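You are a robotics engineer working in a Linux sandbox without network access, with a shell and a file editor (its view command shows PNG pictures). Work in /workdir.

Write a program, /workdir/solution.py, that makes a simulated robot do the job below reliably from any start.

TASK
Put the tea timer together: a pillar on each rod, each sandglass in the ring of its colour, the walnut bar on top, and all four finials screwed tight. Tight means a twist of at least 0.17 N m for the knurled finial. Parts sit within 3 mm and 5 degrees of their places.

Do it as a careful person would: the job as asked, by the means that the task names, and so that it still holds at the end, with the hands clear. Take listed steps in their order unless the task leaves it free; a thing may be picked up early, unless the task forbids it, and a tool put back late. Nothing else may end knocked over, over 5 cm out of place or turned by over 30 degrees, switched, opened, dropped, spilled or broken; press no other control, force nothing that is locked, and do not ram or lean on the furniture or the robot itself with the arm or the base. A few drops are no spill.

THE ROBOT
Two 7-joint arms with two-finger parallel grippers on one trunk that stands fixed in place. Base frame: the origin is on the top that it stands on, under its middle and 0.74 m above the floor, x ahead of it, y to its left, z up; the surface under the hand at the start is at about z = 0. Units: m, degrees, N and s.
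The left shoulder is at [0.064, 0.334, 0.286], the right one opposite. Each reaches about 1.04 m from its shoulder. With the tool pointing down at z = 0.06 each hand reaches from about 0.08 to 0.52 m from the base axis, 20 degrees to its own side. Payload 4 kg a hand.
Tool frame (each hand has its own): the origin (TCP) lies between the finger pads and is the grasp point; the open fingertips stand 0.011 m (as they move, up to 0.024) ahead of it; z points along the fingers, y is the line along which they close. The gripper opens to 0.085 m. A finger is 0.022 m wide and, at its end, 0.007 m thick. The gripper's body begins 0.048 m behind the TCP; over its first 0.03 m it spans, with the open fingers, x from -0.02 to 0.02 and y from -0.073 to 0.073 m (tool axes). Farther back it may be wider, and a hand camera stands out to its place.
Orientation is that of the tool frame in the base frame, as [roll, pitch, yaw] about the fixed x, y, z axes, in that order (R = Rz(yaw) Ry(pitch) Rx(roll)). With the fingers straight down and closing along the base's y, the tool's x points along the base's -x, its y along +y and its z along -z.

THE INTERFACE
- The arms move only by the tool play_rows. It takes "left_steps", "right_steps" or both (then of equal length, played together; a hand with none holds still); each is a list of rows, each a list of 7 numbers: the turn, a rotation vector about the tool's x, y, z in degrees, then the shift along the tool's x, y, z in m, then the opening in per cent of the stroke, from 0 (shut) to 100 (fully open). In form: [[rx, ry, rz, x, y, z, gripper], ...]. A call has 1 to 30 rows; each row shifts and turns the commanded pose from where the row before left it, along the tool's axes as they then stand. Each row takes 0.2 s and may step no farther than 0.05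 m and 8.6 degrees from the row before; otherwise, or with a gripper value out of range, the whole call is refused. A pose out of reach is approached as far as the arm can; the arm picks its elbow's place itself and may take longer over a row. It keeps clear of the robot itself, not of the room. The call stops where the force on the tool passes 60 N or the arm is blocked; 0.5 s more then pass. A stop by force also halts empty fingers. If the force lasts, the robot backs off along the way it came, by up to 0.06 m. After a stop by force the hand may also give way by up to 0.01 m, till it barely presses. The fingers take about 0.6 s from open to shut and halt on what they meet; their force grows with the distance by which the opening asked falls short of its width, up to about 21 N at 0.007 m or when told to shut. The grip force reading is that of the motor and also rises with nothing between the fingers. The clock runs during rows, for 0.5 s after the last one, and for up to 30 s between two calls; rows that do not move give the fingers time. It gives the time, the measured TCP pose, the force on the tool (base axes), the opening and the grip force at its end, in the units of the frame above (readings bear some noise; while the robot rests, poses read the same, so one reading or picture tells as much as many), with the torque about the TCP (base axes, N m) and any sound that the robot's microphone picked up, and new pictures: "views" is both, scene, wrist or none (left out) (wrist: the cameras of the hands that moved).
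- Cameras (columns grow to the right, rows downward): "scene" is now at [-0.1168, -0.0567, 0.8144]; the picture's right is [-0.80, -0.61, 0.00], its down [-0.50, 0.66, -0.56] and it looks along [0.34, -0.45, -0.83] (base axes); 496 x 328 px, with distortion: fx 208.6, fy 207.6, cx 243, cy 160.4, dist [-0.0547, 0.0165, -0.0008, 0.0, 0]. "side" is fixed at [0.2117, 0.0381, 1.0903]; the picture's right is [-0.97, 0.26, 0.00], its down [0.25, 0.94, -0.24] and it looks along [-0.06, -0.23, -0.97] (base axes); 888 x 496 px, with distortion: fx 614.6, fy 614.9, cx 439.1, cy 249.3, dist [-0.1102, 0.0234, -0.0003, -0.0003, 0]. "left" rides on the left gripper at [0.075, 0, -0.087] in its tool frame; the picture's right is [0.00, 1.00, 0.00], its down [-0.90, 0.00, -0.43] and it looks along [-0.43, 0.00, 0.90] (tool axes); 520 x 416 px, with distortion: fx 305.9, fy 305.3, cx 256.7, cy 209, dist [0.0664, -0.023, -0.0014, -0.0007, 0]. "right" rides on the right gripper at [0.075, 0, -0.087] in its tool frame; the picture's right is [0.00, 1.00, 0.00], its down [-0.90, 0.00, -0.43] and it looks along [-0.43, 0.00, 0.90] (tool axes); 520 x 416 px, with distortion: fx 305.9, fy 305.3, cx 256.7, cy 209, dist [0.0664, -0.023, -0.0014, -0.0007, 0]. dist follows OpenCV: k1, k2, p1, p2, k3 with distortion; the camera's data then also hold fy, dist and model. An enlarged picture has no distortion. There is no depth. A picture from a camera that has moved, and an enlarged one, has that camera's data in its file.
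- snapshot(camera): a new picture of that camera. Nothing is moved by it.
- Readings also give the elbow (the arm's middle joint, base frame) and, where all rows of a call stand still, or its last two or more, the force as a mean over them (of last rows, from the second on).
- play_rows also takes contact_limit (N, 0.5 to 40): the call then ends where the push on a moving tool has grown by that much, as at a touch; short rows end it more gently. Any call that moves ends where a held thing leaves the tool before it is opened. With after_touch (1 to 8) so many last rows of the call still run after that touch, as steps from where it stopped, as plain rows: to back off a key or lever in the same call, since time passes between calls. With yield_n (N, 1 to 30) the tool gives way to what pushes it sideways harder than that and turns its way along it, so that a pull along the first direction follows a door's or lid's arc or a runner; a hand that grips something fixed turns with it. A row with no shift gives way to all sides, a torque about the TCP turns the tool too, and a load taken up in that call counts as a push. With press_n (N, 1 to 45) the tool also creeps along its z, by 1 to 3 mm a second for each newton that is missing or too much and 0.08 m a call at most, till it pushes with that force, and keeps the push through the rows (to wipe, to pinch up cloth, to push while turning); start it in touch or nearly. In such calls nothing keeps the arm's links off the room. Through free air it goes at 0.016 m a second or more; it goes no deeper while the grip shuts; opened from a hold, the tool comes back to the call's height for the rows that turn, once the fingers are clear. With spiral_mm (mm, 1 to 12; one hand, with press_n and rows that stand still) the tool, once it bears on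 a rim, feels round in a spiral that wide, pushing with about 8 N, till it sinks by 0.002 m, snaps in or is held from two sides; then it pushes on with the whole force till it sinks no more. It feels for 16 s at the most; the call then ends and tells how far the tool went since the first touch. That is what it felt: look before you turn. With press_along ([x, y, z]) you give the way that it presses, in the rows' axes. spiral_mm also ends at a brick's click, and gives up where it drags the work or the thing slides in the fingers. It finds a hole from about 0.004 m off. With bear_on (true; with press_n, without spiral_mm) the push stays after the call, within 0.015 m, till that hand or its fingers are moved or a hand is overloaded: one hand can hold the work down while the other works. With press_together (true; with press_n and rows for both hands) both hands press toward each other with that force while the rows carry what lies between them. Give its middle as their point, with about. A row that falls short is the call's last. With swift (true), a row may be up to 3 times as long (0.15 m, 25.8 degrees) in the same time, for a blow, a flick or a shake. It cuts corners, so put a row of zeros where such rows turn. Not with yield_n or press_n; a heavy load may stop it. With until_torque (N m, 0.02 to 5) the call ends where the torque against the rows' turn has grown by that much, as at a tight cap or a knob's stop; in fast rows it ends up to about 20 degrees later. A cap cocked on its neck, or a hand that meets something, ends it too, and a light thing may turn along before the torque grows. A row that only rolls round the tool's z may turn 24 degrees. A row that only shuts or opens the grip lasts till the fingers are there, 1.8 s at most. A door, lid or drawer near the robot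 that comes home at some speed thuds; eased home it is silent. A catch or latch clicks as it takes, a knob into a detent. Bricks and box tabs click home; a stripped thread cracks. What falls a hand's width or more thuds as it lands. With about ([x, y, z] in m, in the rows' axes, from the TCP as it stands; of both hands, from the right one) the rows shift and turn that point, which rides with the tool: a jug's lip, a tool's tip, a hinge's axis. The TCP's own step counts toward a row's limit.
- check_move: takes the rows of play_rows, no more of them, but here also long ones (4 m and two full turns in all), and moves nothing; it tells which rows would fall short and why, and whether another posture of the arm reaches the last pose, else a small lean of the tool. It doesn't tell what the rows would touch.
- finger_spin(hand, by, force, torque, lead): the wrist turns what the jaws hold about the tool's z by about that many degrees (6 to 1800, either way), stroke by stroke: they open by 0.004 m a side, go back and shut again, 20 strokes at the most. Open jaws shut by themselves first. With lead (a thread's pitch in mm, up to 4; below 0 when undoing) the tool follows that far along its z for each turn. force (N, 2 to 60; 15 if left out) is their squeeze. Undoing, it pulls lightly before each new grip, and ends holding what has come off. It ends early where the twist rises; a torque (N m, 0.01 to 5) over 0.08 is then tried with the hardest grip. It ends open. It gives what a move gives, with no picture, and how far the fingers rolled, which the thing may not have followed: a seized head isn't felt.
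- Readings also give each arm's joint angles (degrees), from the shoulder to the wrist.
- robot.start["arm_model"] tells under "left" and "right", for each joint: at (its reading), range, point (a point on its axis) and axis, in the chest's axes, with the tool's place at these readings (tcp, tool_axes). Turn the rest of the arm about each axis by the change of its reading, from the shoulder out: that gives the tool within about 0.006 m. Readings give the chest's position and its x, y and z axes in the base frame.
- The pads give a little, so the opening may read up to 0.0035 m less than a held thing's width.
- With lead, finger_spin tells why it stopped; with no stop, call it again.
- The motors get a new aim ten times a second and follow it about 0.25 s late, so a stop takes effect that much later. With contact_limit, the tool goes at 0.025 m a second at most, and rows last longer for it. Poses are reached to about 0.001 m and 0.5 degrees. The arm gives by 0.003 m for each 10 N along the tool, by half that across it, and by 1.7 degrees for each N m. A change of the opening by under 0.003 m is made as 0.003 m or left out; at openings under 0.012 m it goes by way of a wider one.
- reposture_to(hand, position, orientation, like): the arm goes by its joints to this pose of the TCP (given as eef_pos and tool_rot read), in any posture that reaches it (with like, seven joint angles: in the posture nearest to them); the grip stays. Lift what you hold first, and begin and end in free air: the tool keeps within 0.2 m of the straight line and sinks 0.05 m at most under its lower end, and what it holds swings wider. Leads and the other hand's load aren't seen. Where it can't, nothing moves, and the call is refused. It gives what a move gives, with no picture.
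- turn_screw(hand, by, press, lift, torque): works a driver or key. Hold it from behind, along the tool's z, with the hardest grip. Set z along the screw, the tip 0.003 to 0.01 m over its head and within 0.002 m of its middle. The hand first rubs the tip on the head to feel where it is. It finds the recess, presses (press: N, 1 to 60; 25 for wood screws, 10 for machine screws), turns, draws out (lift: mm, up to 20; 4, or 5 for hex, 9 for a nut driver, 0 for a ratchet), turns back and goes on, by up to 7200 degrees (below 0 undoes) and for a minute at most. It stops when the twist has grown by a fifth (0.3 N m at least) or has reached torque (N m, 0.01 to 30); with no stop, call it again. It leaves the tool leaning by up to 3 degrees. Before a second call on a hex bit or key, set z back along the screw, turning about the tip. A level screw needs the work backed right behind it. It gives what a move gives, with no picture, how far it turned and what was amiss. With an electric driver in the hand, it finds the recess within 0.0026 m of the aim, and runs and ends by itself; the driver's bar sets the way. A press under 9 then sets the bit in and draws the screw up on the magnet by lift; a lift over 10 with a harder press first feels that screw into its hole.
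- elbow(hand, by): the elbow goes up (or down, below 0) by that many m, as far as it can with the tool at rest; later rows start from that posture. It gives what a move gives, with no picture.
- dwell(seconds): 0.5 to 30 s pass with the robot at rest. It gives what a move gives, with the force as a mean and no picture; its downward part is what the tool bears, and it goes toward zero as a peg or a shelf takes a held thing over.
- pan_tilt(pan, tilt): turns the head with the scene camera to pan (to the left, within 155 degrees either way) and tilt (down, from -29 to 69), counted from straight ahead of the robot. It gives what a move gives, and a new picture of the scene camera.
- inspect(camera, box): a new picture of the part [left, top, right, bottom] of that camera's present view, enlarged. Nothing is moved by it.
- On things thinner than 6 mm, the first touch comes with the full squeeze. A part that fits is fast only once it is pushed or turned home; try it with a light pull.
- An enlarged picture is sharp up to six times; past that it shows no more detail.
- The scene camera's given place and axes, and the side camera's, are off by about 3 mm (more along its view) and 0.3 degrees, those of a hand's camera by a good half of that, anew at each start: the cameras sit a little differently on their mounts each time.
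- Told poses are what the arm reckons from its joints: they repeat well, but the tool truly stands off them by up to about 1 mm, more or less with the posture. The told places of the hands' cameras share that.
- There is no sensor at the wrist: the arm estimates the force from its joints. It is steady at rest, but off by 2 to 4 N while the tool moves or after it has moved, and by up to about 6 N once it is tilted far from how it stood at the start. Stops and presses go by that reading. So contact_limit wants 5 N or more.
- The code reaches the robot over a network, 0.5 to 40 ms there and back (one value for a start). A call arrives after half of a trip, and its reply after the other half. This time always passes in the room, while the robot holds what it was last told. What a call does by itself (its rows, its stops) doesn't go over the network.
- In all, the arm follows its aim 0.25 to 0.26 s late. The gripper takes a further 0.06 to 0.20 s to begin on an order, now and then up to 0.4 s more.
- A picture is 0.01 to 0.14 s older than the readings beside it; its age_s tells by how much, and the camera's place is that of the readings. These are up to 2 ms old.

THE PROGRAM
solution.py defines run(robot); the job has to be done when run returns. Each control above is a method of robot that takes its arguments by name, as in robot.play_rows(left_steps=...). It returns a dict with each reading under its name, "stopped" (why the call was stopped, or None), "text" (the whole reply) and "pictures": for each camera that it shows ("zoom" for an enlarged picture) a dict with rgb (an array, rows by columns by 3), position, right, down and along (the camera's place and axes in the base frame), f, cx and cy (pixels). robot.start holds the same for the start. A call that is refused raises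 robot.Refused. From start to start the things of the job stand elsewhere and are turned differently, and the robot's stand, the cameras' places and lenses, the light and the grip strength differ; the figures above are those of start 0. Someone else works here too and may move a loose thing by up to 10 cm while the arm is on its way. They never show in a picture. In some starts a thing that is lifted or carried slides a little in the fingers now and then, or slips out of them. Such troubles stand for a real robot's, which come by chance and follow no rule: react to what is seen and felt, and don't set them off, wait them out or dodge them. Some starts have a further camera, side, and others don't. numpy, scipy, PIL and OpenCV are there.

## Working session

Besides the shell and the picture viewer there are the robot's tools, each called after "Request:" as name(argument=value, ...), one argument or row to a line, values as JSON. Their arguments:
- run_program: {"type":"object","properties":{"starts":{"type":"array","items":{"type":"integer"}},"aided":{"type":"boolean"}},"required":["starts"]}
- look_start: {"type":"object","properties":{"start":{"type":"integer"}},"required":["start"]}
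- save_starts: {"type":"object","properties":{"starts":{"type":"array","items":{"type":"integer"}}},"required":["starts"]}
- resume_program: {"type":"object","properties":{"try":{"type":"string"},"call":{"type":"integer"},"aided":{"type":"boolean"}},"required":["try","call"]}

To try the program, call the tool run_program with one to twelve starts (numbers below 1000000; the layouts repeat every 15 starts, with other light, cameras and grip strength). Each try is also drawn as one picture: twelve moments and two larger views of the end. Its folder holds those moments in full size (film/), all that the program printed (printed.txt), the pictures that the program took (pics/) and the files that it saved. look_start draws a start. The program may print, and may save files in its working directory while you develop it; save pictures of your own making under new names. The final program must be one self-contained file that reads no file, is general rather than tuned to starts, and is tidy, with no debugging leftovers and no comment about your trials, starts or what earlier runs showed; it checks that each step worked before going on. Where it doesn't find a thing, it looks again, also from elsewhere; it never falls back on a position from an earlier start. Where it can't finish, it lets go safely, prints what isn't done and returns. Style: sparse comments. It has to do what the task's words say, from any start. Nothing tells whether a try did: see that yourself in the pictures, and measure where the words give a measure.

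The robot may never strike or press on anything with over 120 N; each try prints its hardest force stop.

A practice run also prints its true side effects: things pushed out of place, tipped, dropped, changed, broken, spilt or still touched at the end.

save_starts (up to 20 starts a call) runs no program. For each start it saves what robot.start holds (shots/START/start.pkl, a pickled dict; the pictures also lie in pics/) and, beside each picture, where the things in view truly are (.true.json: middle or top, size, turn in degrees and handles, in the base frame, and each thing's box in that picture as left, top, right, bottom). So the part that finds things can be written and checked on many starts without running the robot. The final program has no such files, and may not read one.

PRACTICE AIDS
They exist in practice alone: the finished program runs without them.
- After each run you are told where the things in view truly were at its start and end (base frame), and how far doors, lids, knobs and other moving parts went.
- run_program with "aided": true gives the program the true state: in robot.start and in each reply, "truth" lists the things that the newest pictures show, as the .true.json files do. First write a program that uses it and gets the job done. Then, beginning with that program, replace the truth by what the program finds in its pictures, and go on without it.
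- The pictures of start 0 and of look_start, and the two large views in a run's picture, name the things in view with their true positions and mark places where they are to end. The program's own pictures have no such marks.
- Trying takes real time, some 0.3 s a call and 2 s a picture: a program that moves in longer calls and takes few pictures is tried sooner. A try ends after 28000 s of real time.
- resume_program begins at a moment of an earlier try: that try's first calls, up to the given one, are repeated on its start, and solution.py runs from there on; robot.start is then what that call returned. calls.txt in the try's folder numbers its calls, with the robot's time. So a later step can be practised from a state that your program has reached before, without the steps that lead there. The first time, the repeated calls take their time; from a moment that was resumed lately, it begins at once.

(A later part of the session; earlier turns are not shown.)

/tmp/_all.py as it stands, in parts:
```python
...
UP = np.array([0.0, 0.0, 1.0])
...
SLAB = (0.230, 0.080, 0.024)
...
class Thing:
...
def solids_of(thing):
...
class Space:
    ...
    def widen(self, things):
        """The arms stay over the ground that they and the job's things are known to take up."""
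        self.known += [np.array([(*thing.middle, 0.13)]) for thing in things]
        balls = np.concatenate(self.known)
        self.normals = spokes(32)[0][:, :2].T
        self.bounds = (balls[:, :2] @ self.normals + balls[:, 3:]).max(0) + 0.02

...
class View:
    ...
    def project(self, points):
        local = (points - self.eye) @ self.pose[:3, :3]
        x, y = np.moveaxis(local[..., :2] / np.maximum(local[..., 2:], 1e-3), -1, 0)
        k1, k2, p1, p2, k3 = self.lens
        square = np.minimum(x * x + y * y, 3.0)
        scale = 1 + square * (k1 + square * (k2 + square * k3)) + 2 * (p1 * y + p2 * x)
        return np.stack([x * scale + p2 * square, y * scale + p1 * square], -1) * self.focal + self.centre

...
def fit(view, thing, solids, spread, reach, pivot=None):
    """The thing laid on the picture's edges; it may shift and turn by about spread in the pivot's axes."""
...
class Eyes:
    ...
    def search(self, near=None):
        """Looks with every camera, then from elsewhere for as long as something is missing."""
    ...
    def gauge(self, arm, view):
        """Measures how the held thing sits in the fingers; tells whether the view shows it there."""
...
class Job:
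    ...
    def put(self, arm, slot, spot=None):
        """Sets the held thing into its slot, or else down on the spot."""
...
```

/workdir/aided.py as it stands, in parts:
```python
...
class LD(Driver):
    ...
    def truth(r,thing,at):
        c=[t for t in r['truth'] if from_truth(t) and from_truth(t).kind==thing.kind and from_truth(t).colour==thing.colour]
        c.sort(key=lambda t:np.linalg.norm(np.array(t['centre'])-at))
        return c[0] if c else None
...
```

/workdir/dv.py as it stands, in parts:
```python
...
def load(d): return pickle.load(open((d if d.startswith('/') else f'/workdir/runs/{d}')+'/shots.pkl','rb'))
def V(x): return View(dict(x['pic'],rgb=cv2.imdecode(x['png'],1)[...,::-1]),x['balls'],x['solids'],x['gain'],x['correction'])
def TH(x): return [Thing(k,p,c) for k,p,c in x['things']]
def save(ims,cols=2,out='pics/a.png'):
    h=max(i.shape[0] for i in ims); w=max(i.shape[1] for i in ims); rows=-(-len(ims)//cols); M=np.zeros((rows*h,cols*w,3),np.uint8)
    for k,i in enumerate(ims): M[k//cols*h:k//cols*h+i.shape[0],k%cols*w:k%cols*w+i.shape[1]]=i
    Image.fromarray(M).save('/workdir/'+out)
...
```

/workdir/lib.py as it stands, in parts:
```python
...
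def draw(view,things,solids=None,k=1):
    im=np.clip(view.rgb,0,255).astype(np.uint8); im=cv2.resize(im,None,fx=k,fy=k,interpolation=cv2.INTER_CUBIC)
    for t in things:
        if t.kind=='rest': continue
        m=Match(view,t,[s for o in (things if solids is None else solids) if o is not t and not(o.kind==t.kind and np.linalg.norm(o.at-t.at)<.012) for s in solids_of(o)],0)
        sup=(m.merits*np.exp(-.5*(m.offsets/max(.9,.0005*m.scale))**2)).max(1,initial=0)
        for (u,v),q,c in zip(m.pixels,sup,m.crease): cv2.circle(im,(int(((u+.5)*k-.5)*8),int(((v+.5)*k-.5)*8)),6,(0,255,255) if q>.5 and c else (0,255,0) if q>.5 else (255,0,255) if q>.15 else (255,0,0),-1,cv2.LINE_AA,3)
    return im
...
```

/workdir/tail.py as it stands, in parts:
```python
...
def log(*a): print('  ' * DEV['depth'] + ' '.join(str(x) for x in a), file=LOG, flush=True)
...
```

View /workdir/runs/018_start13/film.png

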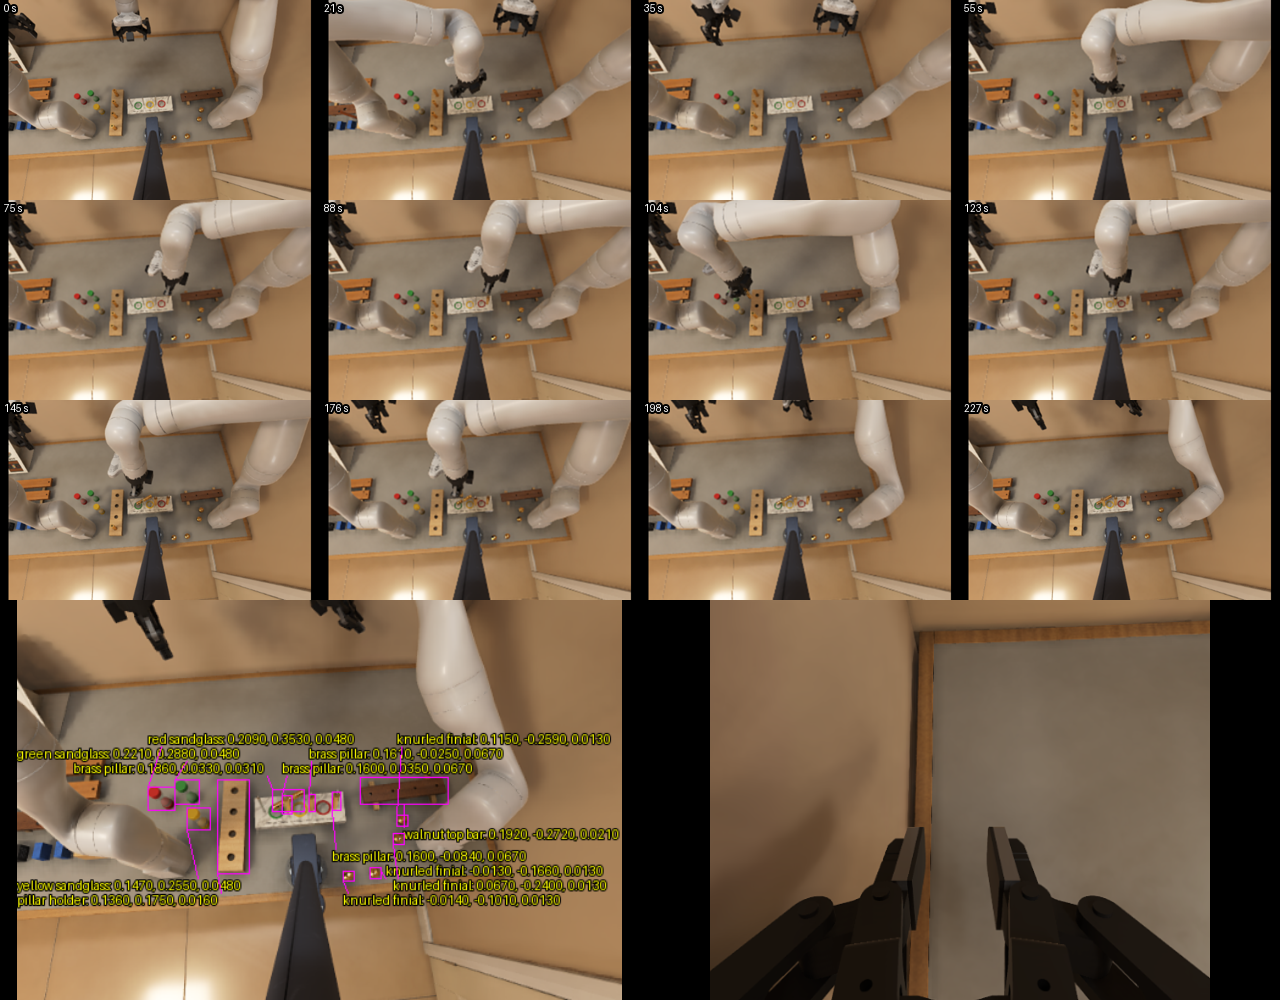

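```bash
cd /workdir
tail -22 runs/018_start0/log.txt | cut -c1-300; echo; for s in 3 4; do grep -v "check_move" runs/018_start$s/log.txt | grep -m1 -B7 "EVENT Trouble the base" | cut -c1-220; done; for s in 4 8; do grep -v "check_move" runs/018_start$s/log.txt | grep -B22 "EVENT Trouble the finial is not" | grep -v reposture | cut -c1-200; done
```

```text
  track walnut bar True sc 0.84/0.80 at [ 0.4832 -0.443   0.014 ] d [-1.4  0.7 -0. ] tilt 0.0 yaw 126.51
  track finial True sc 0.88/1.00 at [ 0.267  -0.4654 -0.    ] d [-0.3  1.2  0. ] tilt 0.0
  track finial True sc 0.75/1.00 at [ 0.3301 -0.5344  0.    ] d [-1.   3.3  0. ] tilt 0.0
  track walnut bar True sc 0.84/0.80 at [ 0.4831 -0.443   0.014 ] d [-0.  0. -0.] tilt 0.0 yaw 126.51
  229 play_rows r 370.1 [0.4846, -0.444, 0.0622] [-180.0, 10.3, -53.3] F [0.3, -0.6, 0.4] T -0.11 gap 0.062 gf 0.1 {'contact_limit': 12.0}  
  view62 call 230 right
  track walnut bar True sc 0.87/0.84 at [ 0.4829 -0.4424  0.014 ] d [-0.3  0.6 -0. ] tilt 0.0 yaw 126.55
  231 play_rows r 372.1 [0.4838, -0.4436, 0.0293] [-180.0, 10.3, -53.3] F [0.4, 0.5, 0.2] T 0.02 gap 0.062 gf 0.0 {'contact_limit': 8.0}  
  232 play_rows r 373.7 [0.4843, -0.4436, 0.0305] [-180.0, 9.8, -53.3] F [-1.5, 0.6, 2.3] T -0.06 gap 0.044 gf 20.7   
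  233 play_rows r 375.0 [0.4842, -0.4436, 0.1067] [-179.8, 10.0, -53.4] F [-0.6, 0.7, -2.6] T -0.04 gap 0.0295 gf 2.1  ['stopped in row 5 (right hand): the held thing left the tool; the commanded pose is now the measured one'] 
< take raised Trouble('the walnut bar would not come up')
EVENT Trouble the walnut bar would not come up
> recover(the walnut bar would not come up)
  > let_go()
    234 play_rows l 375.9 [0.3137, -0.1113, 0.3043] [179.8, -0.2, -36.8] F [-0.5, 0.1, -0.2] T 0.07 gap 0.04 gf 0.1   
    235 play_rows r 379.5 [0.4837, -0.4439, 0.1841] [-179.9, 10.1, -53.4] F [1.0, 0.6, -2.2] T -0.08 gap 0.0 gf 17.1 {'contact_limit': 15.0}  
  < let_go raised Dropped('the walnut bar slipped out of the fingers')
  EVENT Dropped the walnut bar slipped out of the fingers
< recover raised Dropped('the walnut bar slipped out of the fingers')
> let_go()
  236 play_rows l 380.9 [0.3137, -0.1113, 0.3042] [179.8, -0.2, -36.8] F [-0.5, 0.0, -0.4] T 0.08 gap 0.04 gf 0.1   
  237 play_rows r 381.8 [0.4836, -0.4438, 0.1836] [-179.9, 10.2, -53.4] F [0.9, 0.5, -2.3] T -0.09 gap 0.012 gf 0.0   

> screw(slot(finial,0.09))
  285 play_rows r 438.9 [0.3146, -0.3716, 0.1855] [-179.9, 9.3, 22.3] F [1.6, -1.6, -0.2] T 0.02 gap 0.0372 gf 0.0   
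  > approach(right, stop([ 0.314 -0.372  0.154],cost 2.1))
    286 reposture_to r 442.4 [0.3147, -0.3718, 0.2043] [180.0, 0.1, 70.7] F [1.3, 0.4, 1.6] T -0.03 gap 0.0372 gf 0.1   [-12.5, 1.5, -2.9, 126.4, 0.2, 52.2, 80.2]
  view78 call 288 right
  track base False sc 0.53/0.31 at [ 0.2512 -0.3083  0.    ] d [0. 0. 0.] tilt 0.0 yaw -45.39
< screw raised Trouble('the base is not where it was')
EVENT Trouble the base is not where it was
> screw(slot(finial,0.09))
  351 play_rows r 542.4 [0.3154, -0.371, 0.1842] [-179.8, 0.1, 44.6] F [-0.1, -0.7, -2.3] T 0.02 gap 0.038 gf 0.0   
  > approach(right, stop([ 0.315 -0.371  0.154],cost 2.1))
    352 reposture_to r 544.4 [0.3148, -0.3711, 0.2046] [179.9, 0.1, 70.8] F [-0.1, -0.3, -1.0] T 0.02 gap 0.038 gf 0.1   [-10.2, 1.3, -0.9, 126.5, 0.1, 52.2, 80.1]
  view93 call 354 right
  track base False sc 0.55/0.31 at [ 0.251  -0.3074  0.    ] d [0. 0. 0.] tilt 0.0 yaw -45.07
< screw raised Trouble('the base is not where it was')
EVENT Trouble the base is not where it was
    302 play_rows r 491.4 [0.3155, -0.3718, 0.1632] [-179.9, -0.9, -7.5] F [-0.5, 0.0, 0.0] T 0.09 gap 0.0248 gf 28.6 {'contact_limit': 12.0}  
    303 play_rows r 492.1 [0.3163, -0.3708, 0.1629] [-179.9, -0.9, -7.4] F [-1.6, -0.9, -0.2] T 0.09 gap 0.0248 gf 29.1   
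    304 play_rows r 492.9 [0.3154, -0.3717, 0.1628] [-179.9, -0.9, -7.5] F [0.1, -0.3, 0.8] T 0.21 gap 0.0248 gf 28.8   
    305 play_rows r 493.6 [0.3154, -0.3716, 0.1628] [-179.9, -0.9, -7.4] F [0.2, -0.3, 0.8] T 0.19 gap 0.0248 gf 28.7   
    306 play_rows r 495.0 [0.3144, -0.3714, 0.1566] [-179.9, -0.9, -7.5] F [-0.8, 0.0, -0.9] T -0.01 gap 0.0248 gf 28.1 {'contact_limit': 6.0} ["stopped in row 5 (right hand): the force on the tool ch
    lowered True [-1.2 -0.1  2.1]
  307 play_rows r 496.0 [0.3157, -0.3716, 0.1564] [-179.9, -0.8, -7.5] F [-0.3, 0.7, 0.1] T -0.04 gap 0.038 gf 0.1  ['heard: thud'] 
  308 play_rows r 497.3 [0.3158, -0.3715, 0.1837] [-179.9, -0.2, -7.5] F [-0.7, -0.6, -1.5] T -0.02 gap 0.038 gf 0.0   
  > confirm(right, slot(finial,0.09), <finial [ 0.3145 -0.3709  0.1285] tilt 0.0 yaw -45.0 sc 0.75/1.00>)
    view79 call 309 right
    track base True sc 0.78/0.20 at [ 0.2508 -0.3074  0.    ] d [-0.2 -0.2  0. ] tilt 0.0 yaw -45.01
    > look_at([ 0.3144 -0.3711  0.1415], ([ 0.3907 -0.3819  0.2702]))
      view80 call 311 right
    < look_at = view80
    track base True sc 0.72/0.28 at [ 0.2511 -0.3073  0.    ] d [ 0.4  0.1 -0. ] tilt 0.0 yaw -44.87
    > look_at([ 0.3149 -0.3708  0.1415], ([ 0.3907 -0.3819  0.2702], [ 0.4027 -0.3716  0.4266]))
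      view81 call 313 right
    < look_at = view81
    track base True sc 0.60/0.40 at [ 0.2509 -0.3077  0.    ] d [-0.3 -0.4 -0. ] tilt 0.0 yaw -45.07
  < confirm raised Trouble('the finial is not in its place')
  EVENT Trouble the finial is not in its place
      < park = True
      > park(right, [..], [..])
        < way_to(right, [ 2.2689  0.      0.      1.7453  0.      1.3963 -0.    ]) = ([ 0.7051 -0.0017 -0.0105  1.7453 -0.0017  1.3945 -0.    ], [ 0.8739 -0.063  -0.0086  2.1342  0.1361  1.5387 -0.655
      < park = True
      view76 call 293 left
    < look_at = view76 [3.6s]
    track base True sc 0.79/0.26 at [0.1605 0.0054 0.    ] d [0.5 0.4 0. ] tilt 0.0 yaw -90.10
    > look_at([ 0.1604 -0.0246  0.1415], ([ 0.1818 -0.098   0.2744], [ 0.2059 -0.1018  0.4305]))
      view77 call 295 left
    < look_at = view77
    track base True sc 0.76/0.36 at [0.1602 0.0055 0.    ] d [-0.3  0.1 -0. ] tilt 0.0 yaw -90.13
  < confirm raised Trouble('the finial is not in its place')
  EVENT Trouble the finial is not in its place
--
    gauge finial True sc 0.70/0.84 foot [-6.  -0.  29.7] d [-0. -0. -0.] rot [-0.  -0.3  0. ]
    track base True sc 0.73/0.09 at [0.1616 0.0054 0.    ] d [-0.2 -0.2 -0. ] tilt 0.0 yaw -90.07
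    686 play_rows l 1099.2 [0.161, -0.084, 0.1678] [-179.8, -12.5, -74.7] F [0.9, -0.4, -2.1] T -0.1 gap 0.025 gf 44.8 {'contact_limit': 12.0}  
    687 play_rows l 1100.7 [0.1612, -0.0843, 0.1612] [-179.8, -12.5, -74.7] F [1.4, -0.4, -0.5] T -0.16 gap 0.025 gf 44.9 {'contact_limit': 6.0} ["stopped in row 5 (left hand): the force on the tool c
    688 play_rows l 1101.8 [0.1612, -0.0843, 0.1609] [-179.8, -12.5, -74.7] F [1.5, -0.7, -1.4] T -0.11 gap 0.025 gf 44.7 {'contact_limit': 6.0} ["stopped in row 3 (left hand): the force on the tool c
    lowered True [-0.1 -0.3  2.1]
  689 play_rows l 1102.7 [0.1612, -0.0843, 0.1609] [-179.8, -12.5, -74.7] F [1.6, -0.7, -1.2] T -0.11 gap 0.0374 gf 0.0  ['heard: thud'] 
  690 play_rows l 1104.1 [0.161, -0.0841, 0.1866] [-180.0, -10.5, -74.7] F [-0.2, 0.7, -2.4] T -0.07 gap 0.0374 gf 0.1   
  > confirm(left, slot(finial,0.09), <finial [ 0.1615 -0.0846  0.1285] tilt 0.0 yaw -90.1 sc 0.88/1.00>)
    view144 call 691 left
    track base True sc 0.77/0.11 at [ 0.1616  0.0055 -0.    ] d [-0.1  0.  -0. ] tilt 0.0 yaw -90.01
    > look_at([ 0.1616 -0.0845  0.1415], ([ 0.1788 -0.1403  0.2886]))
      view145 call 693 left
    < look_at = view145
    track base True sc 0.75/0.21 at [0.1608 0.0054 0.    ] d [-0.8 -0.1  0. ] tilt 0.0 yaw -89.75
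    > look_at([ 0.1612 -0.0846  0.1415], ([ 0.1788 -0.1403  0.2886], [ 0.1188 -0.163   0.4303]))
      view146 call 695 left
    < look_at = view146
    track base False sc 0.58/0.39 at [0.1608 0.0054 0.    ] d [0. 0. 0.] tilt 0.0 yaw -89.75
  < confirm raised Trouble('the finial is not in its place')
  EVENT Trouble the finial is not in its place
```

```bash
cd /workdir
cat > ins.py <<'E'
import re,sys,glob
kind=sys.argv[1]
for d in sys.argv[2:]:
  for f in sorted(glob.glob(f'runs/{d}*/log.txt')):
    out=[];cur=None
    for l in open(f):
        if '> put(' in l: cur=[] if f'slot({kind}' in l else None; out+=[cur] if cur is not None else []
        if cur is None: continue
        m=re.search(r'lowered (\w+) \[(.*)\]',l)
        if m: v=[float(x) for x in m[2].split()]; cur.append(f"{v[2]:.1f}({(v[0]**2+v[1]**2)**.5:.1f})")
        if 'EVENT spiral' in l: cur.append('S')
        if 'thud' in l: cur.append('THUD')
        if '> screw' in l or '> choose' in l: cur=None
    print(f.split('/')[1],' | '.join(' '.join(c) for c in out))
E
for k in finial glass pillar bar; do echo $k; python3 ins.py $k 018; done
cat > t11.py <<'E'
from dv import *
# gauge vs truth for held things, at insert views
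for run in sys.argv[2:]:
    S=load(run); out=[]
    for i,x in enumerate(S[:-1]):
        if x['tag']!='insert' or not x['held'] or not S[i+1]['held']: pass
        if x['tag']!='insert' or not x['held']: continue
        a,(k,c,g)=list(x['held'].items())[0]
        if k!=sys.argv[1]: continue
        v=V(x); T=TH(x); th=[t for t in T if t.kind==k and np.abs(t.pose-x['tools'][a]@g).max()<1e-3][0]
        f=fit(v,th,[s for t in T if t is not th for s in solids_of(t)],(0.001,0.0003,0.0005,0.004,0.01,0),0.003,x['tools'][a])
        tr=min((t for t in x['truth'] if {'glass':'sandglass'}.get(k,k) in t['name']),key=lambda t:np.linalg.norm(f.middle-t['centre']))
        b=[t for t in x['truth'] if 'timer base' in t['name']]; B=[t for t in T if t.kind=='base'][0]
        e=x['tools'][a][:3,:3].T@(f.middle-tr['centre'])
        out.append(f"{((f.middle-tr['centre'])*1e3).round(1)}t{tr['tilt']}")
    print(run,' '.join(out))
E
python3 t11.py finial 018_start{1,2,4,8,9}; python3 t11.py glass 018_start{0,1,3,4,8,9}
```

```text
finial
018_start0 
018_start1 0.0(0.9) | 0.0(0.6) | 0.1(0.2) | 0.3(0.8)
018_start13 
018_start2 3.5(0.5) 2.9(0.5) S -2.0(0.3) | -0.6(0.6) | -0.2(0.7) | 0.1(0.4)
018_start3 0.0(0.1)
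018_start4 2.1(1.2) THUD | 1.9(1.0)
018_start8 2.2(0.8) | 3.3(0.3) 3.8(0.6) S -0.5(0.0) | 2.8(0.2) 3.6(0.3) S -1.2(0.5) | 2.3(0.4) 2.1(0.3) THUD | 3.6(0.6) 3.2(0.6) S -1.1(0.2)
018_start9 -0.1(0.9) | 0.9(0.2) | 0.9(0.5) | 0.6(0.8)
glass
018_start0 -3.1(0.8) | 4.3(0.4) -1.7(0.3) | -2.6(0.3)
018_start1 2.0(0.3) | 3.8(0.5) 3.4(0.5) S -2.0(0.9) | -0.3(0.6)
018_start13 
018_start2 -2.1(0.6) | -1.9(0.4) | 0.1(0.6)
018_start3 2.7(0.9) -3.6(0.8) | -2.4(0.3) | 0.6(0.7)
018_start4 -2.6(0.4) | -2.2(0.2) | 4.6(0.2) 4.4(0.7) S -2.3(0.4)
018_start8 -2.9(0.6) | 4.6(0.8) -1.3(0.6) | -0.4(0.5)
018_start9 -2.8(0.6) | 4.8(0.1) -0.6(1.1) | -0.7(0.8)
pillar
018_start0 -0.5(1.1) | -0.4(0.4) | -0.8(0.4) | -0.4(0.6)
018_start1 -0.8(0.1) | -0.7(0.2) | -0.6(0.6) | -0.6(0.5)
018_start13 -0.3(0.9) | -0.6(0.3) | THUD | -0.7(0.6)
018_start2 -0.6(0.9) | -0.6(0.8) | -0.5(1.3) | -0.4(1.2)
018_start3 -0.8(0.9) | -0.8(0.6) | -0.3(0.5) | -0.7(0.3)
018_start4 -1.0(0.7) | -0.8(0.3) | -0.3(0.1) | -0.4(0.9)
018_start8 -0.6(0.3) | 0.1(0.4) | -0.5(0.1) | -0.2(0.7)
018_start9 -0.7(0.3) | -0.4(0.2) | -0.5(0.4) | -0.3(1.0)
bar
018_start0 
018_start1 -0.1(0.3)
018_start13 
018_start2 -0.1(0.9)
018_start3 -0.7(0.7)
018_start4 -0.6(0.7)
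018_start8 -0.4(0.6)
018_start9 -0.5(0.5)
018_start1 [ 0.2  0.8 -0.6]t1 [ 0.1  1.2 -0.2]t0 [-0.4  0.6  0.1]t1 [0.4 0.  0.3]t1
018_start2 [-1.1  1.  -0.1]t0 [-0.8  0.6 -0.9]t1 [-1.1 -0.  -0.2]t0 [-0.9  1.3  0.1]t0 [ 0.2 -0.3  0.1]t1
018_start4 [-2.1  1.  -1.3]t1 [-1.2 -1.  -1. ]t1
018_start8 [-0.2  1.5 -1. ]t1 [-0.6  1.2  0.3]t0 [-0.6  1.6  0.3]t0 [ 0.5  2.1 -0.2]t0 [ 0.2  1.7 -1. ]t0 [-0.9  2.3 -3. ]t2 [-0.7  2.7 -2.5]t1 [-0.2  1.4 -0.2]t0 [-0.7  1.6 -0.9]t0
018_start9 [ 0.1  0.1 -0.3]t0 [-0.6 -0.1  1.1]t3 [-0.3 -1.7  0.6]t3 [-0.9  0.1  0.9]t4
018_start0 [-1.3  0.3 -2.7]t0 [ 0.5  1.4 -1.1]t0 [ 0.   0.8 -1.5]t1 [-1.2 -0.1 -2.3]t0
018_start1 [ 0.5 -1.3 -2.5]t1 [ 0.5 -1.6 -2. ]t1 [-0.  -1.7 -1.5]t1 [ 0.3  1.2 -0.3]t1
018_start3 [-1.6  0.3 -2.7]t0 [-0.7  0.5 -3.2]t0 [-1.3  1.2 -1.8]t0 [-0.7  0.7 -3.8]t0
018_start4 [-1.   0.2 -2.6]t0 [-0.4  0.6 -1.8]t0 [-0.5  1.  -0.7]t1 [-1.1  1.  -0.5]t1
018_start8 [-0.5  2.1 -2.1]t0 [ 0.2  0.1 -1.3]t1 [ 0.2 -0.2 -1.3]t1 [-0.1  0.9 -0.1]t1
018_start9 [ 0.7  0.9 -2.1]t0 [-0.4 -2.  -0.7]t1 [-0.5 -1.6 -0.5]t1 [ 0.4 -1.2  0.1]t1
```

```bash
cd /workdir
grep -h "spiral_mm" runs/018_start*/log.txt | sed 's/.*spiral_mm//' | cut -c1-260; cat > t12.py <<'E'
from dv import *
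ims=[]
for run,kind,nth in [a.split(':') for a in sys.argv[1:]]:
    S=load(run); I=[i for i,x in enumerate(S) if x['tag']=='take' and x['held'] and list(x['held'].values())[0][0]==kind]
    x=S[I[int(nth)]]; a,(k,c,g)=list(x['held'].items())[0]; v=V(x); th=Thing(k,x['tools'][a]@g,c)
    im=draw(v,[th],k=4); u=v.project(th.middle+(.02 if k=='glass' else 0)*UP)*4; u0,v0=int(u[0])-260,max(int(u[1])-280,0)
    ims.append(im[v0:v0+560,u0:u0+520])
save(ims,3)
E
python3 t12.py 018_start3:glass:0 018_start3:glass:1 018_start3:glass:2 018_start8:finial:0 018_start8:finial:2 018_start4:finial:0
```

```text
': 3.0} ['the right tool went since the first touch: [0.002, -0.0018, -0.0057]', 'stopped in row 3 (right hand): it sank and bears again, or is held from two sides; the commanded pose is now the measured one'] 
': 3.0} ['the right tool went since the first touch: [0.0001, -0.0002, -0.0039]', 'stopped in row 3 (right hand): it sank and bears again, or is held from two sides; the commanded pose is now the measured one'] 
': 3.0} ['the right tool went since the first touch: [-0.0013, 0.0011, -0.0065]', 'stopped in row 3 (right hand): it sank and bears again, or is held from two sides; the commanded pose is now the measured one'] 
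': 3.0} ['the left tool went since the first touch: [0.0003, 0.0013, -0.004]', 'stopped in row 3 (left hand): it sank and bears again, or is held from two sides; the commanded pose is now the measured one'] 
': 3.0} ['the left tool went since the first touch: [-0.0002, 0.0014, -0.0045]', 'stopped in row 3 (left hand): it sank and bears again, or is held from two sides; the commanded pose is now the measured one'] 
': 3.0} ['the left tool went since the first touch: [0.0, 0.0005, -0.0037]', 'stopped in row 3 (left hand): it sank and bears again, or is held from two sides; the commanded pose is now the measured one'] 
```

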